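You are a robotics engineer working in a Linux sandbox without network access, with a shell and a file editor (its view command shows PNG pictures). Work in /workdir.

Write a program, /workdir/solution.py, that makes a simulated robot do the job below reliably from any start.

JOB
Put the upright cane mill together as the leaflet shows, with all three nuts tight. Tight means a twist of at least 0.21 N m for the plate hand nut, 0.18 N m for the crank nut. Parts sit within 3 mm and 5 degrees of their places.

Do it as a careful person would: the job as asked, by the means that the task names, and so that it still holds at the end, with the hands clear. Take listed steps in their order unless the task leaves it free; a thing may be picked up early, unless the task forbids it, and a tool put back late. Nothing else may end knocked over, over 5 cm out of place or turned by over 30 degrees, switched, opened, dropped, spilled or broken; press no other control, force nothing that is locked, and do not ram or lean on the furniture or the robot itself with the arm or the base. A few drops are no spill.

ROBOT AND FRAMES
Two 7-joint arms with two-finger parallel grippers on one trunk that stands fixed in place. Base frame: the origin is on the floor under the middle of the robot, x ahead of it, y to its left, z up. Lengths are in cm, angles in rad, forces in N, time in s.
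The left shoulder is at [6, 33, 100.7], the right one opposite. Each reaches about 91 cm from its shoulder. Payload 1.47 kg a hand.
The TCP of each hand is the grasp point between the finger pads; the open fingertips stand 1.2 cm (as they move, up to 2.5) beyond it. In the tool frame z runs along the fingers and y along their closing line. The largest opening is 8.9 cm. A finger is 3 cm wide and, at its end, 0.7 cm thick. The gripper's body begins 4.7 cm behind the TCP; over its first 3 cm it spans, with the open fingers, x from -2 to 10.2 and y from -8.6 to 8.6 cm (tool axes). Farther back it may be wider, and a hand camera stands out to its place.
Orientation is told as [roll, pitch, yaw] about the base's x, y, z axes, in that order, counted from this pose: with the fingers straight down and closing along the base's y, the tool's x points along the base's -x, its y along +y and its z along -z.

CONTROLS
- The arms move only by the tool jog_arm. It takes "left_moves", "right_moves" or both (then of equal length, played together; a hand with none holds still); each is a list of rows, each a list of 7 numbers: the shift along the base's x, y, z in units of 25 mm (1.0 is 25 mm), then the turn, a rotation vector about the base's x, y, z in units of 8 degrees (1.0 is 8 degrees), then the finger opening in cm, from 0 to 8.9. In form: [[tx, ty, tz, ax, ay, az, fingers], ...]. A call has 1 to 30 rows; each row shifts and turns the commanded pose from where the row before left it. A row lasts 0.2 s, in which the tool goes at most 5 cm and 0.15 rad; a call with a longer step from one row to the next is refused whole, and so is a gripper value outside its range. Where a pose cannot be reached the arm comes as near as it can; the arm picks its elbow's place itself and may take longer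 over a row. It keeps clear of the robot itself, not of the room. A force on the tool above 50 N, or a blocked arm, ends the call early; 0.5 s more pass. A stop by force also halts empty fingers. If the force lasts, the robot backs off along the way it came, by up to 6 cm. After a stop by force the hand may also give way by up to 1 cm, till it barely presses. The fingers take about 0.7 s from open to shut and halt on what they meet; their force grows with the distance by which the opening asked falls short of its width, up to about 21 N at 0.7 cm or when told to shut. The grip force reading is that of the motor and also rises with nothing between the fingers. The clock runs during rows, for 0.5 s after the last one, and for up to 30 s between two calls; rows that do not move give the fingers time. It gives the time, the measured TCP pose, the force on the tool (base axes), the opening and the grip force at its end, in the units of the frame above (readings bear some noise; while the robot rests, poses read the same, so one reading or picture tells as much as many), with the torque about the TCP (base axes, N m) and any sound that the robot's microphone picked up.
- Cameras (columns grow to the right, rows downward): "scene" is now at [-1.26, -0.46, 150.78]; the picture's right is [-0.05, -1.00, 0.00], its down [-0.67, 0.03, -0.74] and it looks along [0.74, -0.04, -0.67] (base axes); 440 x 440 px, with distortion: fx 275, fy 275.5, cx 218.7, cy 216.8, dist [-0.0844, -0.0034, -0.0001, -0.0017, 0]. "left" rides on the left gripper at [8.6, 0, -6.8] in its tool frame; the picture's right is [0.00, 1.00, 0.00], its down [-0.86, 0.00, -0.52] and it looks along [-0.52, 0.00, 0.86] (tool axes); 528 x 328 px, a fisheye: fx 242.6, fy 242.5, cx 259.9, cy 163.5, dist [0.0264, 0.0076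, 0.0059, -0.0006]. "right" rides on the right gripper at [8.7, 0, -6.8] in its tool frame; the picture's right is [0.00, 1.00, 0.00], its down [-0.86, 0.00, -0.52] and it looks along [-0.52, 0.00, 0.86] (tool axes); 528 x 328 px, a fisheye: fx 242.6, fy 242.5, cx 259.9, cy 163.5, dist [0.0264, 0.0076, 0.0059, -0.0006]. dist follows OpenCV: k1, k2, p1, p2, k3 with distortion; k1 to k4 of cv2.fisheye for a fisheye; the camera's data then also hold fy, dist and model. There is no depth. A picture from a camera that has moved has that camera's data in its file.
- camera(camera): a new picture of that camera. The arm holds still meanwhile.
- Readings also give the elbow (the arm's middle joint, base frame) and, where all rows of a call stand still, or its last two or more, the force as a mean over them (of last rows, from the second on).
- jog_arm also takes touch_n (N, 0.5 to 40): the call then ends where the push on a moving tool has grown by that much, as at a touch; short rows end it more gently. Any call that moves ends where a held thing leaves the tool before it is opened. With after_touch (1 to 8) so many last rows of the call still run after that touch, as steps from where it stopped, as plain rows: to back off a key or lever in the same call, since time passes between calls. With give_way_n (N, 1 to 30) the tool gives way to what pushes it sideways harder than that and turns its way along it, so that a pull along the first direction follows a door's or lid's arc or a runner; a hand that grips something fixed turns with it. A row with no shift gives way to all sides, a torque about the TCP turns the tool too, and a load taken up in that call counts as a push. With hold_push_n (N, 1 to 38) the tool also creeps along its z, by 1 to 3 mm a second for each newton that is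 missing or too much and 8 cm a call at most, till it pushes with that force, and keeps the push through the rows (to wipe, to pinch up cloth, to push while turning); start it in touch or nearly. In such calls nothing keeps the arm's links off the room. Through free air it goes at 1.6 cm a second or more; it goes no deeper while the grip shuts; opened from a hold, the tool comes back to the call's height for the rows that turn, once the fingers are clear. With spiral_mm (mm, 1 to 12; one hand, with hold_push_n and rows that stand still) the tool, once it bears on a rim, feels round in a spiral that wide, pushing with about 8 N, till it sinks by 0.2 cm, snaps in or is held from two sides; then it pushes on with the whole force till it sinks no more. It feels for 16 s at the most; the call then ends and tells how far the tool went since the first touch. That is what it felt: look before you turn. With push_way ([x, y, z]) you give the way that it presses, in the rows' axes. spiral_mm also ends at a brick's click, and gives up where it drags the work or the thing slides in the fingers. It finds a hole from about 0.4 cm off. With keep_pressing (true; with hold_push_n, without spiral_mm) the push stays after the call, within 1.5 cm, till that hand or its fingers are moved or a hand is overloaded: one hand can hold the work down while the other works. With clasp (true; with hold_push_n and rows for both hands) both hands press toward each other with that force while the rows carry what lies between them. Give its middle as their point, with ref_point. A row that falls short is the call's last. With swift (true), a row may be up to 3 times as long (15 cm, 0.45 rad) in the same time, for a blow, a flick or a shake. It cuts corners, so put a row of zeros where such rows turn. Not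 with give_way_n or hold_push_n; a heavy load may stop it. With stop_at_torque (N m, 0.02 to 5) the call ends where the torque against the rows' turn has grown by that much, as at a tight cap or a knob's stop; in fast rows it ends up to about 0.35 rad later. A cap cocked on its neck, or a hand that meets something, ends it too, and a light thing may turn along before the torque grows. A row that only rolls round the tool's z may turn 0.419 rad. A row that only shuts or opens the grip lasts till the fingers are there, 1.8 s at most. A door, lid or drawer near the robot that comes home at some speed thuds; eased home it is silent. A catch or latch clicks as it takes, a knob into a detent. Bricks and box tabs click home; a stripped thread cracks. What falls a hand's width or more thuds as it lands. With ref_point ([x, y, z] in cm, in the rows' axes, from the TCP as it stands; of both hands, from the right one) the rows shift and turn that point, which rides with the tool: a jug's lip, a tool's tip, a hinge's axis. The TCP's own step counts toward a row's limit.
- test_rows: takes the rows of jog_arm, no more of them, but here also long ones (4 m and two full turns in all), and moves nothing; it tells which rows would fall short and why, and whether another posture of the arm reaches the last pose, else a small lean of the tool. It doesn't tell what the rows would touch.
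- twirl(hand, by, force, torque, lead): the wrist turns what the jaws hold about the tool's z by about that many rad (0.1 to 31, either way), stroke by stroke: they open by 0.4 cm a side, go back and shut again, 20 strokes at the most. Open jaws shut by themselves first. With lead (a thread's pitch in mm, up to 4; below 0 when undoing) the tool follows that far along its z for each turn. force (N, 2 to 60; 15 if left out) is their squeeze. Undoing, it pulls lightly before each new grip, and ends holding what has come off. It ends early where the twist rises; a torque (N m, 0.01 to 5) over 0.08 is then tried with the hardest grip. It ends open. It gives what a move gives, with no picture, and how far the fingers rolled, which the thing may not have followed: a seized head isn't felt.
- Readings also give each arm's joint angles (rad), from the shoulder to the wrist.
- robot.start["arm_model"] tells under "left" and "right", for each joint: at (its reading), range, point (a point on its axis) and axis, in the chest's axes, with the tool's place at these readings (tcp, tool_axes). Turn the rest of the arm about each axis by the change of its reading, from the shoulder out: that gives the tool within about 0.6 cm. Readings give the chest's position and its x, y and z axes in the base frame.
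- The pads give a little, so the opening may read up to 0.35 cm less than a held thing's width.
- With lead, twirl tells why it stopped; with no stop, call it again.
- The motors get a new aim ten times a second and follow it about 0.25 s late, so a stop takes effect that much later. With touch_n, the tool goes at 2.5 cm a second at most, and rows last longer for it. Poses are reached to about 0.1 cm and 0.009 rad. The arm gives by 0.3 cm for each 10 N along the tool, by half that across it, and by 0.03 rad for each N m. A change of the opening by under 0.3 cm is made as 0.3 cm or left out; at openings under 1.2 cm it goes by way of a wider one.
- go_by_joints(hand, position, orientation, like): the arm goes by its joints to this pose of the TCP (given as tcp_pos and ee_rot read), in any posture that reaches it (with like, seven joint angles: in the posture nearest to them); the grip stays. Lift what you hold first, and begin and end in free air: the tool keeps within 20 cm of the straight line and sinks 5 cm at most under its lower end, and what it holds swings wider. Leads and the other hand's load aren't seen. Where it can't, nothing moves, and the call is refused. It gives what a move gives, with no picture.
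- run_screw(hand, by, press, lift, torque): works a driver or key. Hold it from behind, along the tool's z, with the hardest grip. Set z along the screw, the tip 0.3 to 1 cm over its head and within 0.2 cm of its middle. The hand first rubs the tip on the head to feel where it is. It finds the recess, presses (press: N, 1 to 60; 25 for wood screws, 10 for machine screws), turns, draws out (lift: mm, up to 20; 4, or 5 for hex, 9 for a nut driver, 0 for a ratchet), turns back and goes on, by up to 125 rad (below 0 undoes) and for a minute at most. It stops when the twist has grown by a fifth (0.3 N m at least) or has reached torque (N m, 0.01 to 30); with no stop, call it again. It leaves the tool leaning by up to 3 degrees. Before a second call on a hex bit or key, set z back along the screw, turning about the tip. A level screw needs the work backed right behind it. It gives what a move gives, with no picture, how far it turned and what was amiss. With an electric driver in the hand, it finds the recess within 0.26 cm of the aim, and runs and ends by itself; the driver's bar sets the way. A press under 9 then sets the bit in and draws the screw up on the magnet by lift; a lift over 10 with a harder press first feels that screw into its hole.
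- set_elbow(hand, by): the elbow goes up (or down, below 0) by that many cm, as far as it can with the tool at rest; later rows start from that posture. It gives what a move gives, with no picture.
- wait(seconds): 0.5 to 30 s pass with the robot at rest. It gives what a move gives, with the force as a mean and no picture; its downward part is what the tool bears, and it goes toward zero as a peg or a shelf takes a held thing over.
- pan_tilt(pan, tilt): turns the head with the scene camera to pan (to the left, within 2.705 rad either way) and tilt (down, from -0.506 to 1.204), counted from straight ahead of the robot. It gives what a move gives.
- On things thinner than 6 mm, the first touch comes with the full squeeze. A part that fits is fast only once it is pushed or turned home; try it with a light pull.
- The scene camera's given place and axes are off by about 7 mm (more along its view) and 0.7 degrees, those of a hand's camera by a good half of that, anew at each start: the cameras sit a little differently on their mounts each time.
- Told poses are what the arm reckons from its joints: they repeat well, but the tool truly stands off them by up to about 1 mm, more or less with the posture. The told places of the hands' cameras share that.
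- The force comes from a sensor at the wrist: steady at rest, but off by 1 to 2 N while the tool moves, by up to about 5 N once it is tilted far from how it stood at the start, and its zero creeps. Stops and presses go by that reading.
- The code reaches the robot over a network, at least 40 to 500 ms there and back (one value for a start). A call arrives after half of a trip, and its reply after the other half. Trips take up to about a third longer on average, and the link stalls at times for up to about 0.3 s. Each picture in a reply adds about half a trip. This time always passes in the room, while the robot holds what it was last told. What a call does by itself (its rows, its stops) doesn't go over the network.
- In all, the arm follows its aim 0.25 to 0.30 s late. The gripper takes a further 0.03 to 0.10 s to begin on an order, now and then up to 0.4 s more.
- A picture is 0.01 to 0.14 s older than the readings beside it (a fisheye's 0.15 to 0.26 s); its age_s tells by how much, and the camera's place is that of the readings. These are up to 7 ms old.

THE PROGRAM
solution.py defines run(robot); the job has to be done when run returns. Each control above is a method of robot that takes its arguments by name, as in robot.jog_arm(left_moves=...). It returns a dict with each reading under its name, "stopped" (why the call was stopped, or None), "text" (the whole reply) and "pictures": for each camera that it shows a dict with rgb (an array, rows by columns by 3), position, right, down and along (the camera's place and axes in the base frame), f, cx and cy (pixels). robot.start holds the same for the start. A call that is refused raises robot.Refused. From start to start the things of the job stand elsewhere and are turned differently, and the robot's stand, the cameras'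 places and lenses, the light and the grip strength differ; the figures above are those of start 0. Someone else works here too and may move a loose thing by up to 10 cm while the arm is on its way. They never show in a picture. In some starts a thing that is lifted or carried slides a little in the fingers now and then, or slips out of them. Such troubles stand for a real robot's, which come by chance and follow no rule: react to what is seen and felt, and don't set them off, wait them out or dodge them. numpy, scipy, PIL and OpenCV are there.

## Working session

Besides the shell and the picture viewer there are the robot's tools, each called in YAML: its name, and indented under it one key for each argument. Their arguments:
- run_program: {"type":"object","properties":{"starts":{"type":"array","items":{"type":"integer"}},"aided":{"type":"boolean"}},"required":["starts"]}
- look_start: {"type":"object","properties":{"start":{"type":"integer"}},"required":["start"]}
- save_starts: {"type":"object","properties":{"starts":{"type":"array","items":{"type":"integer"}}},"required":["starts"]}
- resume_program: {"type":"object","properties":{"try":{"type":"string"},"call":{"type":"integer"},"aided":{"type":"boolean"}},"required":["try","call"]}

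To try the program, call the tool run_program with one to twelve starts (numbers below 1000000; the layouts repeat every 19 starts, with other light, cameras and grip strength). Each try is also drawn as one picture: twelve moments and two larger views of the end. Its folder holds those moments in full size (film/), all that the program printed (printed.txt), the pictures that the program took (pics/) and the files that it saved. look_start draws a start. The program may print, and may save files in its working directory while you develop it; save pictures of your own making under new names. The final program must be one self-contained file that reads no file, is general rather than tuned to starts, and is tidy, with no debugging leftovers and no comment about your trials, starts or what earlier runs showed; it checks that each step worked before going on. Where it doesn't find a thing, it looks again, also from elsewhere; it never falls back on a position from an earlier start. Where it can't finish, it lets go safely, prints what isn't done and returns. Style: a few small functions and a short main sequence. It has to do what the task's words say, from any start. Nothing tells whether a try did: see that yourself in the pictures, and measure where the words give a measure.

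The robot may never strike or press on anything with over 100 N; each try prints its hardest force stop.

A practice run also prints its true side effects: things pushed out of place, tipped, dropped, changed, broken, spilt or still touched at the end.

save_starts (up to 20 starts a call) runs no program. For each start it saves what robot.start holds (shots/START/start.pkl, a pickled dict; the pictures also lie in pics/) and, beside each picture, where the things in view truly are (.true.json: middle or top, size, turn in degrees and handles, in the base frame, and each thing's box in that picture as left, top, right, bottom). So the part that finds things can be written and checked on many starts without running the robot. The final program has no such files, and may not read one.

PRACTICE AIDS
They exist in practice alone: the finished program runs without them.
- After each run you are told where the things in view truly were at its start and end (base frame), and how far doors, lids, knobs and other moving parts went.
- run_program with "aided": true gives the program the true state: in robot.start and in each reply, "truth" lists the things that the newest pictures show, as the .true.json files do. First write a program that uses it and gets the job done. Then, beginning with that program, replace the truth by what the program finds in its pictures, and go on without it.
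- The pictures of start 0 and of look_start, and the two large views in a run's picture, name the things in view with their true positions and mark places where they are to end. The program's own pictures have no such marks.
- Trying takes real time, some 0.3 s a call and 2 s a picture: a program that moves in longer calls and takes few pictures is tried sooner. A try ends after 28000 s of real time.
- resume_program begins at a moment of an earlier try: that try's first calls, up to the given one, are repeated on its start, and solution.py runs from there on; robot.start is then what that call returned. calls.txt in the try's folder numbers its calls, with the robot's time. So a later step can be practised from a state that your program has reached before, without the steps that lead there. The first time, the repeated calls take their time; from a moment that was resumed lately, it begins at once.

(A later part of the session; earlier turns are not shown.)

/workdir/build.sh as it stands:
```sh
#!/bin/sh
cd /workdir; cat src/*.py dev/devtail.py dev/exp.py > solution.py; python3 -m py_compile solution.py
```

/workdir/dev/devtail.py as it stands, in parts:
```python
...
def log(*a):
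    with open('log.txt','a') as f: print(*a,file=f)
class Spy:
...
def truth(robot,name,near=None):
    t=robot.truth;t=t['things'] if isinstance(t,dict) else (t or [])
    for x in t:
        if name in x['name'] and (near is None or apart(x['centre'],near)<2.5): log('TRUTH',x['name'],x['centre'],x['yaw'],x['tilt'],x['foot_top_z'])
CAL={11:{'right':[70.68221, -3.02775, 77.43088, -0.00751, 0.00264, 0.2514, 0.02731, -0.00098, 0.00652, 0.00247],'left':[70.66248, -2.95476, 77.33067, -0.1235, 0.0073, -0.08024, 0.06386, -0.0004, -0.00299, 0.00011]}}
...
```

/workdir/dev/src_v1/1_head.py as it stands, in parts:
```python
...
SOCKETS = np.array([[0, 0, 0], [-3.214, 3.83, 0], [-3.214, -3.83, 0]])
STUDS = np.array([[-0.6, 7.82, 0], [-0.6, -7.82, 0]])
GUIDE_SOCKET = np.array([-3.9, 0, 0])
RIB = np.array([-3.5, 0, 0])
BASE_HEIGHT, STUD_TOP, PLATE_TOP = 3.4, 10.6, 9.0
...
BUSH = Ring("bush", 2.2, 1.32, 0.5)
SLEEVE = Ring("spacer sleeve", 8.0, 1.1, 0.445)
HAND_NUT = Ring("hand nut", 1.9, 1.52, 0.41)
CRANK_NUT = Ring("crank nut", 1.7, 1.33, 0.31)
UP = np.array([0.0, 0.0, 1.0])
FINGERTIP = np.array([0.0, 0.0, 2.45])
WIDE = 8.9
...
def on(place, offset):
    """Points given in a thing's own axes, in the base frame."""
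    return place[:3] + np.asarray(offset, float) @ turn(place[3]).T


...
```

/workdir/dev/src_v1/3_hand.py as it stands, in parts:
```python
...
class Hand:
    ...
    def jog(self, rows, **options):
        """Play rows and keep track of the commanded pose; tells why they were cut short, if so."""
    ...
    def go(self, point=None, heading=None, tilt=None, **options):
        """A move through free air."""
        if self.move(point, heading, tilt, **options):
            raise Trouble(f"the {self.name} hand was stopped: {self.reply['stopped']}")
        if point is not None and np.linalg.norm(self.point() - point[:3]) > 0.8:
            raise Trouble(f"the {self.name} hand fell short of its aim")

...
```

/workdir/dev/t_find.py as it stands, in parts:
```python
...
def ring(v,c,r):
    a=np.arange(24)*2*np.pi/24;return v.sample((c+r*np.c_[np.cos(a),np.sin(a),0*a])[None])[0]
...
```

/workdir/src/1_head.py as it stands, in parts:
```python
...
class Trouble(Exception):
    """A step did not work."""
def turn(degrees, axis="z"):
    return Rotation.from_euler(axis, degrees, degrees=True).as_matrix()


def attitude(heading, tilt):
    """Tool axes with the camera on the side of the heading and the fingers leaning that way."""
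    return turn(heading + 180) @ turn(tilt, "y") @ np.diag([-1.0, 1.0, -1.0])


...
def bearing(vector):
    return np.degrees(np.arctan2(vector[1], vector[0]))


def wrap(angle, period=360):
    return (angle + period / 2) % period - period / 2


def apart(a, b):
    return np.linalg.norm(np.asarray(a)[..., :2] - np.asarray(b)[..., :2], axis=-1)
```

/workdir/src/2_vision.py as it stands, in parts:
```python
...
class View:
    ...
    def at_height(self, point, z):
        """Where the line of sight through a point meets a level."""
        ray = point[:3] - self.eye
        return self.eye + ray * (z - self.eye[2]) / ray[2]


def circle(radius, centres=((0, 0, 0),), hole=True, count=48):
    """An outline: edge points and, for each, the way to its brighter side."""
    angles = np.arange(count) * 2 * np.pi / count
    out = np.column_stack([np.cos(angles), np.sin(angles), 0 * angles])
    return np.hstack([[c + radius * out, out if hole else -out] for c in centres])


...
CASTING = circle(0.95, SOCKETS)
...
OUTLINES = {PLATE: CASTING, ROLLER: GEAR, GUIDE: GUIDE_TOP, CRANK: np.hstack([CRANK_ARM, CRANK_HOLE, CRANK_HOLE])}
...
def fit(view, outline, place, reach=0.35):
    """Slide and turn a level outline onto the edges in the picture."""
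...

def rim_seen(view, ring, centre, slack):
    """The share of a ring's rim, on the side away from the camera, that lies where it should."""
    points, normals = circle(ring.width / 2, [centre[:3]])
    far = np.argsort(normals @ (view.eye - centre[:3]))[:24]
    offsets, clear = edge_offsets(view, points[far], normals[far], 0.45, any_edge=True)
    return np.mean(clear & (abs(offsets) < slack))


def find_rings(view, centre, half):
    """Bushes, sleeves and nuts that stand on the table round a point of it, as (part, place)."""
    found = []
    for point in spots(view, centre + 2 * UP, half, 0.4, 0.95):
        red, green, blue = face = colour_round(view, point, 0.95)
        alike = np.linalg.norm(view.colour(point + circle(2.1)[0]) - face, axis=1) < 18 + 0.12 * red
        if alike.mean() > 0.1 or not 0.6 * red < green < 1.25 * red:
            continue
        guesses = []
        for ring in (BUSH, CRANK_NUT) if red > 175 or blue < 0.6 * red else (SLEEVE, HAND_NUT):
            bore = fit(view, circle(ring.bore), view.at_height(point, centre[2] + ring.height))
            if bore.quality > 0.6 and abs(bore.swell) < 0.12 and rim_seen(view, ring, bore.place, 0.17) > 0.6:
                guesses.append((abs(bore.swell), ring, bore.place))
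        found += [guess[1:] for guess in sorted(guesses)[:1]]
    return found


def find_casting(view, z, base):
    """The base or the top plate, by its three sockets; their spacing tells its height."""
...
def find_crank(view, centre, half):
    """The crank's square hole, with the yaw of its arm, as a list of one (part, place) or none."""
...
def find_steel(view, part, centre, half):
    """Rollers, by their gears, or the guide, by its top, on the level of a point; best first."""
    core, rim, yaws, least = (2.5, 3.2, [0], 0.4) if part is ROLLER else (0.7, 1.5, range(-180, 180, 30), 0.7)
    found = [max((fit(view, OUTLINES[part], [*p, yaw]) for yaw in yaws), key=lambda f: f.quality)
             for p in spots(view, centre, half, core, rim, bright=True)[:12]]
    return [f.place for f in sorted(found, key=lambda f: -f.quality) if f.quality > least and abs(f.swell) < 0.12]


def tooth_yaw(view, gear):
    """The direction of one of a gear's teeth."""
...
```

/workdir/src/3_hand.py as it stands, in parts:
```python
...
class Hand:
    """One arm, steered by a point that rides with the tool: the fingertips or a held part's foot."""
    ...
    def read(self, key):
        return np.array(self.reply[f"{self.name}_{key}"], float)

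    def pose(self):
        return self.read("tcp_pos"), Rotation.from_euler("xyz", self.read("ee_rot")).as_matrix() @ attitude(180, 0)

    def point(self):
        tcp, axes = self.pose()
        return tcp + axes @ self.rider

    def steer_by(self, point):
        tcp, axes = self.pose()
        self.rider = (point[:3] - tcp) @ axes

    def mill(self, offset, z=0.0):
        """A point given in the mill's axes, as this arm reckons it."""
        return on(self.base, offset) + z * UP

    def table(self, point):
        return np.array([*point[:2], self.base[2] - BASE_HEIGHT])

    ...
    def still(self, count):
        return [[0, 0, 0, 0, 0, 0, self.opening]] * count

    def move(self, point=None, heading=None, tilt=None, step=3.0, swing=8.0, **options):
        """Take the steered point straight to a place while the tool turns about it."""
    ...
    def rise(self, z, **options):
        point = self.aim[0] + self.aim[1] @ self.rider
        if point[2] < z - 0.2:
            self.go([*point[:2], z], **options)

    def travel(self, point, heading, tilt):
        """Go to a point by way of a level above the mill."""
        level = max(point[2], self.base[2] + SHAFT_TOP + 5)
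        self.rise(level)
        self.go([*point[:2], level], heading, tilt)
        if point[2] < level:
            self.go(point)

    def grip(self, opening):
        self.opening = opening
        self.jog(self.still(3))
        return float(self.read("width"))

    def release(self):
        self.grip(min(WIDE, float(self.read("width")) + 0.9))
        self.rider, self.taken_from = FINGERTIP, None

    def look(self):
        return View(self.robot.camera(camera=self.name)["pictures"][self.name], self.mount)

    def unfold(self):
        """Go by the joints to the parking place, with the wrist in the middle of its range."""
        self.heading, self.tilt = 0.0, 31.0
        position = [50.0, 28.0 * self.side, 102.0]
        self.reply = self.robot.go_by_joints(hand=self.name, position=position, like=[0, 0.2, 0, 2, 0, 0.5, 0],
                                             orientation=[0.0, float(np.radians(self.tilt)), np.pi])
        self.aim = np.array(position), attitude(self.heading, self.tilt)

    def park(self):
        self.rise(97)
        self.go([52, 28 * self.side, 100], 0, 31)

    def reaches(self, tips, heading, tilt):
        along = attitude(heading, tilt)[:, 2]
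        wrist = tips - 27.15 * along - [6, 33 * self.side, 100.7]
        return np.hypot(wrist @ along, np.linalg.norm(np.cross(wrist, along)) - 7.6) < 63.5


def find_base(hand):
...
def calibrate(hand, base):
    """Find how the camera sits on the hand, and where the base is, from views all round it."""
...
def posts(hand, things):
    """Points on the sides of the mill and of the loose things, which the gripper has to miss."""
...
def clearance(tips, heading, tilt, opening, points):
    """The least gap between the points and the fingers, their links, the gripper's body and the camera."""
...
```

```bash
cd /workdir && sed -i 's/def rim_seen(view, ring, centre, slack):/def rim_seen(view, radius, centre, slack):/; s/points, normals = circle(ring.width \/ 2, \[centre\[:3\]\])/points, normals = circle(radius, [centre[:3]])/; s/rim_seen(view, ring, bore.place, 0.17)/rim_seen(view, ring.width \/ 2, bore.place, 0.17)/' src/2_vision.py && cat > src/4_handling.py <<'E'
# ---------------------------------------------------------------- handling parts

LOOKOUTS = [(-18, 21), (-5, 28), (-24, 33), (1, 14), (1, 41), (-20, 2), (-12, 47), (-2, 0)]


def survey(hand, finder, wanted, least=1):
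    """What the finder sees from the lookouts, visited one by one till the wanted part is among it."""
    things = []
    for count, (x, y) in enumerate(LOOKOUTS, 1):
        hand.opening = WIDE
        hand.travel(hand.mill([x, y * hand.side, 20]), 0, 31)
        things += [new for new in finder(hand, hand.look()) if all(apart(new[1], old[1]) > 1.5 for old in things)]
        if count >= least and any(part is wanted for part, _ in things):
            log("survey", [(k.name[-5:], p[:2].round(1).tolist()) for k, p in things])
            return things
    raise Trouble(f"no {wanted.name} is to be seen")


def small_parts(hand, view):
    found = find_rings(view, hand.table(view.eye), 26) + find_crank(view, hand.table(view.eye), 26)
    return [(part, place) for part, place in found if apart(hand.mill([*SOCKETS, *STUDS]), place).min() > 4.5]


def steel_parts(hand, view):
    below = hand.table(view.eye)
    return [(part, place) for part, z in ((ROLLER, 8.8), (GUIDE, 8.5))
            for place in find_steel(view, part, below + z * UP, 24) if apart(hand.base, place) > 11]


def plates(hand, view):
    z = hand.table(view.eye)[2] + PLATE.height
    place = find_casting(view, z, False)
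    return [] if place is None else [(PLATE, np.array([*view.at_height(place, z), place[3]]))]


def best_heading(hand, tips, tilt, opening, points, headings=range(-90, 91, 10)):
    """The worth and the heading of the grasp that leaves most room round the gripper."""
    return max([(min(clearance(tips, heading, tilt, opening, points), 1.5) - abs(heading) / 400, heading)
                for heading in headings if hand.reaches(tips, heading, tilt)] + [(-9, 0)])


def grasp(hand, part, place, offset=(0, 0, 0)):
    """Take a part whose upper face is at a place; from then on the hand is steered by its foot."""
    hand.go(on(place, offset) + (part.hold - part.height) * UP, step=0.6)
    if not -0.4 < hand.grip(0) - part.width < 0.2:
        raise Trouble(f"the {part.name} is not between the fingers")
    hand.steer_by(place[:3] - part.height * UP)
    hand.rider[1] = (place[:3] - on(place, offset)) @ hand.pose()[1][:, 1]
    hand.taken_from = hand.point(), hand.heading
    log("grasp", part.name, place, hand.heading, hand.rider)


def take_ring(hand, ring):
    """Take the one of these rings that is easiest to get at; gives the points of what stands round."""
    things = survey(hand, small_parts, ring, 2)
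    hand.opening = ring.width + 1.2
    choices = []
    for part, place in things:
        if part is ring:
            points = posts(hand, [thing for thing in things if thing[1] is not place])
            tips = place[:3] + (ring.hold - ring.height) * UP
            choices.append((*best_heading(hand, tips, ring.tilt, hand.opening, points), place, points))
    worth, heading, place, points = max(choices, key=lambda choice: choice[0])
    log("choice", worth, heading)
    hand.travel(place[:3] + 2 * UP, heading, ring.tilt)
    for part, seen in find_rings(hand.look(), hand.table(place), 9):
        if part is ring and apart(seen, place) < 0.8:
            grasp(hand, ring, seen)
            return points
    raise Trouble(f"the {ring.name} is no longer where it was")


def look_closer(hand, part, place, heading, height):
    """A part's exact place, seen from straight above."""
    hand.travel(on([*place[:3], heading], [-4.9, 0, height]), heading, part.tilt)
    seen = fit(hand.look(), OUTLINES[part], place, 0.5)
    log("closer", part.name, seen)
    if seen.quality < 0.45 or abs(seen.swell) > 0.1:
        raise Trouble(f"the {part.name} is no longer where it was")
    return seen.place


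def carry(hand, part, mouth, heading, points):
    """Bring the held part low along the front of the mill, and from there over a point of it."""
    front = hand.mill([-13, 0, 0])[0]
    hang = (FINGERTIP - hand.rider) @ attitude(0, hand.tilt).T
    for goal in [front, hand.point()[1], hand.heading], [front, mouth[1], heading]:
        way = np.linspace([*hand.point()[:2], hand.heading], goal, 25)
        for z in hand.table(mouth)[2] + np.arange(4.5, 20):
            if all(clearance(on([x, y, z, yaw], hang), yaw, hand.tilt, part.width, points) > 1
                   and (apart(points[points[:, 2] > z - 1], (x, y)) > 3).all() for x, y, yaw in way):
                break
        hand.rise(z, step=0.8)
        hand.go([*goal[:2], hand.point()[2]], goal[2])
    hand.rise(mouth[2] + 2)
    hand.go([*mouth[:2], hand.point()[2]])


def held_place(hand, part, yaw):
    """Where the held part's upper face is seen; yaw is what it should be."""
    face = hand.point() + part.height * UP
    seen = fit(hand.look(), circle(part.bore) if part.bore else OUTLINES[part], [*face, yaw], 0.5)
    log("held", part.name, face, ((seen.place[:3] - face) @ turn(hand.heading))[:2], round(seen.place[3] - yaw, 1), round(seen.swell, 2), round(seen.quality, 2)); truth(hand.robot, part.name, face)
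    return seen.place


def sits(hand, part, seat, yaw=0):
    """Whether the part is seen with its foot at a point of the mill."""
    view, face = hand.look(), np.array([*(seat + part.height * UP), hand.base[3] + yaw])
    if part in RINGS:
        share = rim_seen(view, part.width / 2, face, 0.22)
    elif part is PLATE:
        share = np.mean([rim_seen(view, 0.95, socket, 0.22) for socket in on(face, SOCKETS)])
    else:
        seen = fit(view, OUTLINES[part], face)
        share = (seen.quality + 0.15) * (apart(seen.place, face) < 0.3 and abs(seen.swell) < 0.1)
    log("sits", part.name, round(share, 2)); truth(hand.robot, part.name, face)
    return share > 0.5


def push_home(hand, part, seat, depth):
    """Lower the held part's foot from depth above its seat, feeling round for the way where it hangs."""
    hand.go(seat + (depth + 1.2) * UP, step=1)
    goal = seat - 0.2 * UP
    for _ in range(4):
        hand.move(goal, step=0.15, touch_n=3)
        log("touch", hand.point() - seat)
        if hand.read("width") < part.width - 0.45:
            raise Trouble(f"the {part.name} slipped out of the fingers")
        if hand.point()[2] < seat[2] + 0.3:
            return
        sits(hand, part, seat)
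        hand.jog(hand.still(3), hold_push_n=8, spiral_mm=3, push_way=[0, 0, -1])
        log("spiral", hand.point() - seat)
        goal[:2] = hand.point()[:2]
    raise Trouble(f"the {part.name} does not go home")


def leave(hand, part, seat):
    hand.release()
    hand.rise(seat[2] + max(part.height, part.hold) + 2, step=1)
    if not sits(hand, part, seat):
        log(f"!!! the {part.name} is not seen in its seat")


def put_back(hand):
    """Return what the hand holds to where it was taken from, and get clear."""
    if hand.taken_from and hand.read("width") > 0.5:
        foot, heading = hand.taken_from
        hand.travel(foot + 4 * UP, heading, hand.tilt)
        hand.move(foot - 0.3 * UP, step=0.15, touch_n=3)
    hand.release()
    hand.rise(hand.base[2] + SHAFT_TOP + 5)


E
cat > src/5_steps.py <<'E'
# ---------------------------------------------------------------- the steps

def set_ring(hand, ring, seat, depth, heading):
    points = take_ring(hand, ring)
    carry(hand, ring, seat + depth * UP, heading, points)
    held_place(hand, ring, 0)
    push_home(hand, ring, seat, depth)


def fit_bush(hand, socket, level, entry, heading):
    seat = hand.mill(socket, level - 1.2)
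    set_ring(hand, BUSH, seat, entry - level + 1.2, heading)
    leave(hand, BUSH, seat)


def fit_sleeve(hand, stud):
    """The fingers stay above the gears; the sleeve slides the last bit down its stud."""
    set_ring(hand, SLEEVE, hand.mill(stud, 2.3), STUD_TOP - 2.3, 20)
    leave(hand, SLEEVE, hand.mill(stud))


def fit_guide(hand):
    place = next(place for part, place in survey(hand, steel_parts, GUIDE) if part is GUIDE)
    hand.opening = 3
    place = look_closer(hand, GUIDE, place, place[3], 5)
    hand.go(place[:3] + 5 * UP, place[3])
    grasp(hand, GUIDE, place)
    seat = hand.mill(GUIDE_SOCKET, -1.6)
    carry(hand, GUIDE, seat + 1.6 * UP, hand.base[3], posts(hand, []))
    held_place(hand, GUIDE, hand.heading)
    push_home(hand, GUIDE, seat, 1.6)
    leave(hand, GUIDE, seat)


def take_roller(hand, driving):
    """Take a roller; the driving one is told by feeling for its long shaft. Gives the yaw of its teeth."""
    gears = [place for part, place in survey(hand, steel_parts, ROLLER, 2) if part is ROLLER]
    for gear in sorted(gears, key=lambda gear: -gear[1]):
        hand.opening = WIDE
        gear = look_closer(hand, ROLLER, gear, 0, 8.5)
        teeth = tooth_yaw(hand.look(), gear)
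        log("teeth", teeth)
        hand.opening = 3
        hand.go(gear[:3] + 8.5 * UP)
        hand.go(gear[:3] + 3.8 * UP, step=1)
        has_shaft = hand.grip(0) > 0.4
        hand.grip(3)
        if has_shaft == driving:
            grasp(hand, ROLLER, gear)
            return teeth
    raise Trouble("the roller that comes next is not to be seen")


def fit_roller(hand, socket):
    driving, seat = not socket.any(), hand.mill(socket, -1.0)
    wanted = hand.base[3] + 90
    if not driving:
        gear = np.array([*hand.mill(SOCKETS[0], ROLLER.height - 1.0), 0])
        hand.opening = WIDE
        gear = look_closer(hand, ROLLER, gear, 0, 9)
        wanted = 2 * bearing(seat - gear[:3]) - tooth_yaw(hand.look(), gear) + TOOTH / 2
    heading = wrap(wanted - take_roller(hand, driving) + 5, TOOTH) - 5
    log("wanted", wanted, heading)
    depth = 7.2 if driving else 2.0
    carry(hand, ROLLER, seat + depth * UP, heading, posts(hand, []))
    held_place(hand, ROLLER, 0)
    push_home(hand, ROLLER, seat, 2.0)
    leave(hand, ROLLER, seat)


def line_up(hand, part, yaw):
    """Steer by the held part as it is seen in the fingers, and turn it square with the mill."""
    seen = held_place(hand, part, yaw)
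    hand.steer_by(seen[:3] - part.height * UP)
    hand.go(None, hand.heading + hand.base[3] - seen[3])


def fit_plate(hand):
    place = survey(hand, plates, PLATE)[0][1]
    hand.opening = 3
    hand.travel(on(place, RIB + 5 * UP), place[3] - 90, PLATE.tilt)
    seen = fit(hand.look(), CASTING, place, 0.5)
    log("plate", seen)
    if seen.quality < 0.5:
        raise Trouble("the top plate is no longer where it was")
    hand.go(on(seen.place, RIB + 3 * UP), seen.place[3] - 90)
    grasp(hand, PLATE, seen.place, RIB)
    seat = hand.mill(SOCKETS[0], PLATE_TOP - PLATE.height)
    carry(hand, PLATE, hand.mill(SOCKETS[0], SHAFT_TOP), hand.base[3] - 90, posts(hand, []))
    line_up(hand, PLATE, hand.base[3])
    push_home(hand, PLATE, seat, SHAFT_TOP - PLATE_TOP + PLATE.height)
    leave(hand, PLATE, seat)


def twist(hand, axis):
    """The torque on the tool about an upright axis, in N m."""
    return hand.read("ft_torque")[2] + np.cross(hand.read("tcp_pos") - axis, hand.read("contact_force"))[2] / 100


def wrench(hand, nut, seat, first, last):
    """Turn on slowly while the fingers ride over the nut's corners; gives the twist that it bore."""
    idle = twist(hand, seat)
    hand.grip(0)
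    felt = []
    for heading in np.arange(first - 5, last, -5):
        hand.move(seat, heading, swing=1.5)
        felt.append(twist(hand, seat))
    hand.grip(nut.width + 0.9)
    felt = felt - np.linspace(idle, twist(hand, seat), len(felt))
    log("wrench", felt)
    return np.sort(felt)[-3]


def screw_down(hand, nut, seat, thread, pitch, tight):
    """Run the held nut down its thread, stroke by stroke, and tighten it."""
    first, last = hand.heading, -35
    hand.move(None, last, hold_push_n=3, push_way=[0, 0, -1])
    foot, hard_turns = np.array([*hand.point()[:2], seat[2] + thread]), 0
    for stroke in range(34):
        hand.grip(nut.width + 0.9)
        hand.go(foot, first)
        if not hard_turns:
            if hand.grip(0) < nut.width - 0.45:
                raise Trouble(f"the {nut.name} is not on its thread")
            foot[2] = max(seat[2], foot[2] - pitch * (first - last) / 360)
            hard_turns = int(bool(hand.move(foot, last, stop_at_torque=0.12)))
            if hard_turns: log("stroke", stroke, foot - seat)
        elif wrench(hand, nut, foot, first, first - 100) < tight:
            hard_turns = 0
        elif hard_turns == 2:
            return
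        else:
            hard_turns = 2
    raise Trouble(f"the {nut.name} does not get tight")


def fit_hand_nut(hand, stud):
    seat = hand.mill(stud, PLATE_TOP)
    set_ring(hand, HAND_NUT, seat + 0.7 * UP, 0.9, 95)
    hand.taken_from = None
    screw_down(hand, HAND_NUT, seat, 0.7, 0.125, 0.21)
    leave(hand, HAND_NUT, seat)


def fetch_crank(hand, place, points):
    """Bring the crank by its knob to a free place, with its arm pointing away."""
    knob = on(place, KNOB - 2.2 * UP)
    hand.opening = 4
    hand.travel(knob + 4 * UP, best_heading(hand, knob, 30, 4, points, range(-40, 41, 10))[1], 30)
    seen = fit(hand.look(), OUTLINES[CRANK], place, 0.5)
    log("fetch", seen)
    if seen.quality < 0.35:
        raise Trouble("the crank is no longer where it was")
    grasp(hand, CRANK._replace(hold=3.2), np.array([*on(seen.place, KNOB * [1, 0, 0]), 0]))
    spots_free = [hand.table(hand.mill([-5, y, 0])) for y in (-21, -29, -37)]
    spot = max(spots_free, key=lambda spot: min(8, *(apart(points, spot - [x, 0, 0]).min() for x in (0, 4, 8))))
    hand.rise(spot[2] + 4.5, step=0.8)
    hand.go(spot + 4.5 * UP)
    hand.go(None, np.clip(hand.heading - wrap(place[3]), -90, 110))
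    hand.move(spot - 0.3 * UP, step=0.2, touch_n=3)
    hand.release()


def fit_crank(hand):
    """Set the crank on its square, and turn it round to where the other hand can hold the knob."""
    for _ in range(3):
        things = survey(hand, small_parts, CRANK, 2)
        place = next(place for part, place in things if part is CRANK)
        points = posts(hand, [thing for thing in things if thing[0] is not CRANK])
        if abs(wrap(place[3])) < 60 and best_heading(hand, on(place, [2.8, 0, -0.5]), 20, 3.8, points, [place[3]])[0] > 0.5:
            break
        fetch_crank(hand, place, points)
    hand.opening = WIDE
    place = look_closer(hand, CRANK, place, place[3], 6)
    hand.opening = 3.8
    hand.go(on(place, [2.8, 0, 6]), place[3])
    grasp(hand, CRANK, place, [2.8, 0, 0])
    seat = hand.mill(SOCKETS[0], CRANK_TOP - CRANK.height)
    hand.rise(seat[2] + 4.5)
    hand.go(seat + 4.5 * UP, hand.base[3])
    line_up(hand, CRANK, hand.heading)
    hand.go(seat + 3.4 * UP, step=1)
    hand.move(seat - 0.2 * UP, step=0.15, touch_n=3)
    for swing in -10, 10, -25, 25, -45, 45:
        log("crank", hand.point() - seat)
        if hand.point()[2] < seat[2] + 0.35:
            break
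        if hand.point()[2] > seat[2] + 1.8:
            hand.jog(hand.still(3), hold_push_n=4, spiral_mm=3, push_way=[0, 0, -1])
        else:
            hand.move(None, swing, swing=1.5, hold_push_n=3, push_way=[0, 0, -1])
    else:
        raise Trouble("the crank does not go onto its square")
    hand.go(None, KNOB_HELD_AT, swing=5)
    hand.release()
    hand.rise(seat[2] + 7)
    sits(hand, CRANK, seat, KNOB_HELD_AT)


KNOB_HELD_AT = 85


def hold_knob(hand):
    """Fork the fingers loosely round the crank's knob, so that the rollers cannot turn."""
    knob = hand.mill(turn(KNOB_HELD_AT) @ KNOB, CRANK_TOP - 1.6)
    hand.opening = 5
    hand.go(knob + [-8, 14, 6], -80, 85)
    hand.go(knob + [0, 8, 0], -85)
    hand.go(knob + [0, -1.2, 0], step=1)
    if hand.grip(0) < 1.8:
        raise Trouble("the crank's knob is not between the fingers")
    hand.grip(2.7)


def fit_crank_nut(hand, helper):
    seat = hand.mill(SOCKETS[0], CRANK_TOP)
    hand.park()
    hold_knob(helper)
    try:
        set_ring(hand, CRANK_NUT, seat + 0.58 * UP, 0.62, 95)
        hand.taken_from = None
        screw_down(hand, CRANK_NUT, seat, 0.58, 0.1, 0.18)
    finally:
        helper.grip(5)
        helper.go(helper.point() + [0, 10, 1])
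        helper.park()
    hand.go(seat, 85)
    hand.grip(0)
    hand.go(seat, 85 - KNOB_HELD_AT + 1, swing=4)
    leave(hand, CRANK_NUT, seat)


def attempt(step, hand, *details):
    """Do a step; after a mishap, get clear and begin it anew."""
    for tries_left in range(3, -1, -1):
        try:
            log("STEP", step.__name__, hand.robot.n)
            return step(hand, *details)
        except (Trouble, hand.robot.Refused) as trouble:
            print(trouble)
            log("TROUBLE", trouble, hand.robot.n)
            put_back(hand)
            if not tries_left:
                raise


def assemble(robot):
    left, right = Hand(robot, "left"), Hand(robot, "right")
    right.unfold()
    left.unfold()
    calibrate(right, find_base(right))
    calibrate(left, right.base)
    steps = [*[(fit_bush, right, socket, 0, 0, 0) for socket in SOCKETS],
             (fit_guide, left),
             *[(fit_roller, left, socket) for socket in SOCKETS],
             *[(fit_sleeve, right, stud) for stud in STUDS],
             (fit_plate, left),
             (fit_bush, right, SOCKETS[0], PLATE_TOP, SHAFT_TOP, 0),
             *[(fit_bush, right, socket, PLATE_TOP, JOURNAL_TOP, 80) for socket in SOCKETS[1:]],
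             *[(fit_hand_nut, right, stud) for stud in STUDS],
             (fit_crank, right),
             (fit_crank_nut, right, left)]
    for hand, its_steps in itertools.groupby(steps, key=lambda step: step[1]):
        for step in its_steps:
            attempt(*step)
        hand.park()
E
cat > dev/exp.py <<'E'
def run(robot):
    try: assemble(Spy(robot))
    except Trouble as t: print('GAVE UP',t)
E
python3 - <<'E'
s=open('/workdir/dev/devtail.py').read()
s=s.replace("apart(x['centre'],near)<2.5","apart(x['centre'],near)<(4.5 if name=='crank' else 2.5)")
open('/workdir/dev/devtail.py','w').write(s)
E
./build.sh; nproc
```

```text
2
```

run_program:
  starts: [24,29,32,35,37,38]
  aided: true

```text
start 24: the program ran to its end; ended at 486 s after 264 calls; force stops 0; side effects: none; picture: runs/017_start24/film.png
truly, at the start (base frame, cm): brass bush middle [57.0, -9.8, 75.1], turned -117.0 degrees; brass bush middle [51.9, -30.1, 75.1], turned -90.0 degrees; brass bush middle [56.6, -26.2, 75.1], turned -92.0 degrees; brass bush middle [62.7, -23.1, 75.1], turned -95.0 degrees; brass bush middle [58.7, -18.0, 75.1], turned -68.0 degrees; brass bush middle [64.0, -31.7, 75.1], turned -66.0 degrees; driving roller middle [71.0, 37.5, 81.7], turned -90.0 degrees; side roller middle [71.0, 29.0, 79.9], turned -90.0 degrees; side roller middle [71.0, 20.5, 79.9], turned -90.0 degrees; cane guide middle [71.1, 14.2, 78.6], turned -90.0 degrees; spacer sleeve middle [58.1, -41.3, 78.0], turned -101.0 degrees; spacer sleeve middle [56.7, -32.8, 78.0], turned -64.0 degrees; mill top plate middle [56.7, 20.2, 75.5], turned -90.0 degrees; mill crank middle [75.3, -26.9, 76.7], turned -81.0 degrees; plate hand nut middle [70.6, -18.3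, 74.9], turned -90.0 degrees; plate hand nut middle [69.3, -25.5, 74.9], turned -122.0 degrees
truly, at the end (base frame, cm): brass bush middle [57.0, -9.8, 75.1], turned -117.0 degrees; brass bush middle [56.6, -26.2, 75.1], turned -92.0 degrees; brass bush middle [57.6, -38.1, 75.1], turned -72.0 degrees; driving roller middle [70.7, -3.0, 83.8], turned -90.0 degrees; side roller middle [67.4, -6.8, 82.0], turned -107.0 degrees; side roller middle [67.4, 0.8, 82.0], turned -99.0 degrees; cane guide middle [66.8, -3.0, 79.7], turned -90.0 degrees; spacer sleeve middle [58.1, -41.3, 78.0], turned -101.0 degrees; spacer sleeve middle [56.7, -32.8, 78.0], turned -64.0 degrees; mill top plate middle [56.7, 20.2, 75.5], turned -90.0 degrees; mill crank middle [75.3, -26.9, 76.7], turned -81.0 degrees; plate hand nut middle [70.6, -18.3, 74.9], turned -90.0 degrees; plate hand nut middle [69.3, -25.5, 74.9], turned -122.0 degrees; crank nut middle [72.9, -40.5, 74.9], turned -104.0 degrees; leaflet middle [91.3, -11.5, 87.3], turned -82.0 degrees
the bush is no longer where it was
the spacer sleeve is no longer where it was
the spacer sleeve is no longer where it was
the spacer sleeve is no longer where it was
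the spacer sleeve is no longer where it was
GAVE UP the spacer sleeve is no longer where it was

start 29: the program ran to its end; ended at 211 s after 92 calls; force stops 0; side effects: cm bush1 is still touched; picture: runs/017_start29/film.png
truly, at the start (base frame, cm): brass bush middle [56.9, -20.2, 75.1], turned -61.0 degrees; brass bush middle [52.0, -24.2, 75.1], turned -93.0 degrees; brass bush middle [55.4, -33.7, 75.1], turned -88.0 degrees; brass bush middle [62.3, -19.8, 75.1], turned -89.0 degrees; brass bush middle [63.6, -25.6, 75.1], turned -105.0 degrees; brass bush middle [75.0, -37.3, 75.1], turned -59.0 degrees; driving roller middle [71.0, 37.5, 81.7], turned -90.0 degrees; side roller middle [71.0, 29.0, 79.9], turned -90.0 degrees; side roller middle [71.0, 20.5, 79.9], turned -90.0 degrees; cane guide middle [71.1, 14.2, 78.6], turned -90.0 degrees; spacer sleeve middle [68.0, -45.7, 78.0], turned -70.0 degrees; spacer sleeve middle [60.8, -38.4, 78.0], turned -65.0 degrees; mill top plate middle [58.1, 26.1, 75.5], turned -101.0 degrees; mill crank middle [83.0, -26.4, 76.7], turned -80.0 degrees; plate hand nut middle [59.4, -11.4, 74.9], turned -86.0 degrees; plate hand nut middle [70.4, -24.1, 74.9], turned -114.0 degrees
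truly, at the end (base frame, cm): brass bush middle [56.9, -20.2, 75.1], turned -61.0 degrees; brass bush middle [67.3, -7.0, 96.1], turned -108.0 degrees; brass bush middle [55.4, -33.7, 75.1], turned -88.0 degrees; brass bush middle [62.3, -19.8, 75.1], turned -89.0 degrees; brass bush middle [63.6, -25.6, 75.1], turned -105.0 degrees; brass bush middle [70.6, -3.0, 77.3], turned -60.0 degrees; driving roller middle [71.0, 37.5, 81.7], turned -90.0 degrees; side roller middle [71.0, 29.0, 79.9], turned -90.0 degrees; side roller middle [71.0, 20.5, 79.9], turned -90.0 degrees; cane guide middle [71.1, 14.2, 78.6], turned -90.0 degrees; spacer sleeve middle [68.0, -45.7, 78.0], turned -70.0 degrees; spacer sleeve middle [60.8, -38.4, 78.0], turned -65.0 degrees; mill top plate middle [58.1, 26.1, 75.5], turned -101.0 degrees; mill crank middle [83.0, -26.4, 76.7], turned -80.0 degrees; plate hand nut middle [59.4, -11.4, 74.9], turned -86.0 degrees; plate hand nut middle [70.4, -24.1, 74.9], turned -114.0 degrees
the bush does not go home
GAVE UP the right hand fell short of its aim

start 32: the program ran to its end; ended at 522 s after 310 calls; force stops 0; side effects: none; picture: runs/017_start32/film.png
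truly, at the start (base frame, cm): brass bush middle [56.5, -19.2, 75.1], turned -92.0 degrees; brass bush middle [54.4, -30.5, 75.1], turned -82.0 degrees; brass bush middle [53.1, -37.0, 75.1], turned -79.0 degrees; brass bush middle [64.9, -22.0, 75.1], turned -106.0 degrees; brass bush middle [60.1, -27.4, 75.1], turned -75.0 degrees; brass bush middle [63.5, -34.7, 75.1], turned -90.0 degrees; driving roller middle [71.0, 37.5, 81.7], turned -90.0 degrees; side roller middle [71.0, 29.0, 79.9], turned -90.0 degrees; side roller middle [71.0, 20.5, 79.9], turned -90.0 degrees; cane guide middle [71.1, 14.2, 78.6], turned -90.0 degrees; spacer sleeve middle [68.1, -42.8, 78.0], turned -59.0 degrees; spacer sleeve middle [60.3, -44.5, 78.0], turned -122.0 degrees; mill top plate middle [60.8, 25.0, 75.5], turned -98.0 degrees; mill crank middle [76.1, -25.6, 76.7], turned -98.0 degrees; plate hand nut middle [60.4, -13.0, 74.9], turned -94.0 degrees; plate hand nut middle [70.4, -21.2, 74.9], turned -102.0 degrees
truly, at the end (base frame, cm): brass bush middle [56.5, -19.2, 75.1], turned -92.0 degrees; brass bush middle [54.4, -30.5, 75.1], turned -82.0 degrees; brass bush middle [65.2, -40.8, 75.1], turned -90.0 degrees; driving roller middle [70.7, -3.0, 83.8], turned -90.0 degrees; side roller middle [67.4, -6.8, 82.0], turned -106.0 degrees; side roller middle [67.4, 0.9, 82.0], turned -99.0 degrees; cane guide middle [66.8, -3.0, 79.7], turned -90.0 degrees; spacer sleeve middle [68.1, -42.8, 78.0], turned -59.0 degrees; spacer sleeve middle [60.3, -44.5, 78.0], turned -122.0 degrees; mill top plate middle [60.8, 25.0, 75.5], turned -98.0 degrees; mill crank middle [76.1, -25.6, 76.7], turned -98.0 degrees; plate hand nut middle [60.4, -13.0, 74.9], turned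 -94.0 degrees; plate hand nut middle [70.4, -21.2, 74.9], turned -102.0 degrees; crank nut middle [77.4, -34.2, 74.9], turned -75.0 degrees; leaflet middle [96.6, -13.5, 87.3], turned -105.0 degrees
the bush is no longer where it was
the roller that comes next is not to be seen
the roller that comes next is not to be seen
the spacer sleeve is no longer where it was
the spacer sleeve is no longer where it was
the spacer sleeve is no longer where it was
the spacer sleeve is no longer where it was
GAVE UP the spacer sleeve is no longer where it was

start 35: the program ran to its end; ended at 609 s after 330 calls; force stops 0; side effects: none; picture: runs/017_start35/film.png
truly, at the start (base frame, cm): brass bush middle [61.7, -16.2, 75.1], turned -63.0 degrees; brass bush middle [57.6, -28.4, 75.1], turned -69.0 degrees; brass bush middle [54.9, -35.5, 75.1], turned -96.0 degrees; brass bush middle [53.5, -21.1, 75.1], turned -117.0 degrees; brass bush middle [63.4, -23.9, 75.1], turned -109.0 degrees; brass bush middle [64.4, -30.8, 75.1], turned -109.0 degrees; driving roller middle [71.0, 37.5, 81.7], turned -90.0 degrees; side roller middle [71.0, 29.0, 79.9], turned -90.0 degrees; side roller middle [71.0, 20.5, 79.9], turned -90.0 degrees; cane guide middle [71.1, 14.2, 78.6], turned -90.0 degrees; spacer sleeve middle [69.1, -38.2, 78.0], turned -124.0 degrees; spacer sleeve middle [72.8, -45.3, 78.0], turned -119.0 degrees; mill top plate middle [58.2, 26.8, 75.5], turned -70.0 degrees; mill crank middle [85.5, -25.3, 76.7], turned -104.0 degrees; plate hand nut middle [71.8, -20.7, 74.9], turned -57.0 degrees; plate hand nut middle [76.1, -30.7, 74.9], turned -91.0 degrees
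truly, at the end (base frame, cm): brass bush middle [61.7, -16.2, 75.1], turned -63.0 degrees; brass bush middle [57.7, -26.8, 75.1], turned -45.0 degrees; brass bush middle [54.2, -36.9, 75.1], turned -63.0 degrees; brass bush middle [67.5, 0.8, 77.3], turned 161.0 degrees; driving roller middle [70.6, -2.9, 83.8], turned -91.0 degrees; side roller middle [67.4, -6.9, 82.0], turned -104.0 degrees; side roller middle [57.6, 3.9, 76.5], turned -120.0 degrees; cane guide middle [66.8, -3.0, 79.7], turned -90.0 degrees; spacer sleeve middle [69.1, -38.2, 78.0], turned -124.0 degrees; spacer sleeve middle [72.8, -45.3, 78.0], turned -119.0 degrees; mill top plate middle [58.2, 26.8, 75.5], turned -70.0 degrees; mill crank middle [85.5, -25.3, 76.7], turned -104.0 degrees; plate hand nut middle [71.8, -20.7, 74.9], turned -57.0 degrees; plate hand nut middle [76.1, -30.7, 74.9], turned -91.0 degrees; crank nut middle [61.3, -35.5, 74.9], turned -86.0 degrees; leaflet middle [95.1, 7.8, 87.3], turned -92.0 degrees
the right hand was stopped: stopped in row 7 (right hand): the held thing left the tool; the commanded pose is now the measured one
the right hand was stopped: stopped in row 7 (right hand): the held thing left the tool; the commanded pose is now the measured one
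the roller that comes next is not to be seen
the left hand was stopped: stopped in row 7 (left hand): the held thing left the tool; the commanded pose is now the measured one
no roller is to be seen
no roller is to be seen
no roller is to be seen
GAVE UP no roller is to be seen

start 37: the program ran to its end; ended at 618 s after 324 calls; force stops 0; side effects: none; picture: runs/017_start37/film.png
truly, at the start (base frame, cm): brass bush middle [59.3, -16.7, 75.1], turned -70.0 degrees; brass bush middle [52.6, -22.6, 75.1], turned -106.0 degrees; brass bush middle [57.6, -31.9, 75.1], turned -71.0 degrees; brass bush middle [54.4, -15.1, 75.1], turned -110.0 degrees; brass bush middle [74.7, -23.4, 75.1], turned -69.0 degrees; brass bush middle [64.3, -31.5, 75.1], turned -126.0 degrees; driving roller middle [71.0, 37.5, 81.7], turned -90.0 degrees; side roller middle [71.0, 29.0, 79.9], turned -90.0 degrees; side roller middle [71.0, 20.5, 79.9], turned -90.0 degrees; cane guide middle [71.1, 14.2, 78.6], turned -90.0 degrees; spacer sleeve middle [60.5, -36.5, 78.0], turned -84.0 degrees; spacer sleeve middle [52.7, -42.4, 78.0], turned -128.0 degrees; mill top plate middle [60.8, 23.3, 75.5], turned -96.0 degrees; mill crank middle [78.3, -14.8, 76.7], turned -94.0 degrees; plate hand nut middle [66.8, -24.6, 74.9], turned -70.0 degrees; plate hand nut middle [76.3, -29.5, 74.9], turned -110.0 degrees
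truly, at the end (base frame, cm): brass bush middle [57.8, -6.3, 75.1], turned -107.0 degrees; brass bush middle [62.9, -28.2, 75.1], turned 106.0 degrees; brass bush middle [64.3, -31.5, 75.1], turned -126.0 degrees; driving roller middle [70.5, -3.0, 83.8], turned -87.0 degrees; side roller middle [67.5, -6.8, 82.0], turned -83.0 degrees; side roller middle [67.4, 0.9, 82.0], turned -105.0 degrees; cane guide middle [66.8, -3.0, 79.7], turned -90.0 degrees; spacer sleeve middle [60.5, -36.5, 78.0], turned -84.0 degrees; spacer sleeve middle [52.7, -42.4, 78.0], turned -128.0 degrees; mill top plate middle [60.8, 23.3, 75.5], turned -96.0 degrees; mill crank middle [78.3, -14.8, 76.7], turned -94.0 degrees; plate hand nut middle [66.8, -24.6, 74.9], turned -70.0 degrees; plate hand nut middle [76.3, -29.5, 74.9], turned -110.0 degrees; crank nut middle [68.8, -37.2, 74.9], turned -84.0 degrees
the right hand was stopped: stopped in row 4 (right hand): the held thing left the tool; the commanded pose is now the measured one
the right hand was stopped: stopped in row 8 (right hand): the held thing left the tool; the commanded pose is now the measured one
the bush is no longer where it was
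the left hand was stopped: stopped in row 6 (left hand): the held thing left the tool; the commanded pose is now the measured one
the spacer sleeve is no longer where it was
the spacer sleeve is no longer where it was
the spacer sleeve is no longer where it was
the spacer sleeve is no longer where it was
GAVE UP the spacer sleeve is no longer where it was

start 38: the program ran to its end; ended at 422 s after 261 calls; force stops 0; side effects: none; picture: runs/017_start38/film.png
truly, at the start (base frame, cm): brass bush middle [52.9, -11.2, 75.1], turned -80.0 degrees; brass bush middle [52.3, -24.3, 75.1], turned -90.0 degrees; brass bush middle [53.7, -32.9, 75.1], turned -89.0 degrees; brass bush middle [70.2, -18.2, 75.1], turned -93.0 degrees; brass bush middle [61.0, -20.8, 75.1], turned -92.0 degrees; brass bush middle [64.7, -31.9, 75.1], turned -90.0 degrees; driving roller middle [71.0, 37.5, 81.7], turned -90.0 degrees; side roller middle [71.0, 29.0, 79.9], turned -90.0 degrees; side roller middle [71.0, 20.5, 79.9], turned -90.0 degrees; cane guide middle [71.1, 14.2, 78.6], turned -90.0 degrees; spacer sleeve middle [66.0, -46.6, 78.0], turned -72.0 degrees; spacer sleeve middle [72.2, -33.9, 78.0], turned -100.0 degrees; mill top plate middle [60.7, 27.4, 75.5], turned -92.0 degrees; mill crank middle [77.0, -21.6, 76.7], turned -121.0 degrees; plate hand nut middle [58.1, -14.2, 74.9], turned -68.0 degrees; plate hand nut middle [67.5, -25.1, 74.9], turned -121.0 degrees
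truly, at the end (base frame, cm): brass bush middle [52.9, -11.2, 75.1], turned -80.0 degrees; brass bush middle [52.3, -24.3, 75.1], turned -90.0 degrees; brass bush middle [70.2, -18.2, 75.1], turned -93.0 degrees; driving roller middle [70.7, -3.1, 83.8], turned -90.0 degrees; side roller middle [67.5, -6.8, 82.0], turned -83.0 degrees; side roller middle [67.4, 0.9, 82.0], turned -101.0 degrees; cane guide middle [66.8, -3.0, 79.7], turned -90.0 degrees; spacer sleeve middle [66.0, -46.6, 78.0], turned -72.0 degrees; spacer sleeve middle [72.2, -33.9, 78.0], turned -100.0 degrees; mill top plate middle [60.7, 27.4, 75.5], turned -92.0 degrees; mill crank middle [77.0, -21.6, 76.7], turned -121.0 degrees; plate hand nut middle [58.1, -14.2, 74.9], turned -68.0 degrees; plate hand nut middle [67.5, -25.1, 74.9], turned -121.0 degrees; crank nut middle [59.0, -35.1, 74.9], turned -117.0 degrees
the spacer sleeve is no longer where it was
the spacer sleeve is no longer where it was
the spacer sleeve is no longer where it was
the spacer sleeve is no longer where it was
GAVE UP the spacer sleeve is no longer where it was
```

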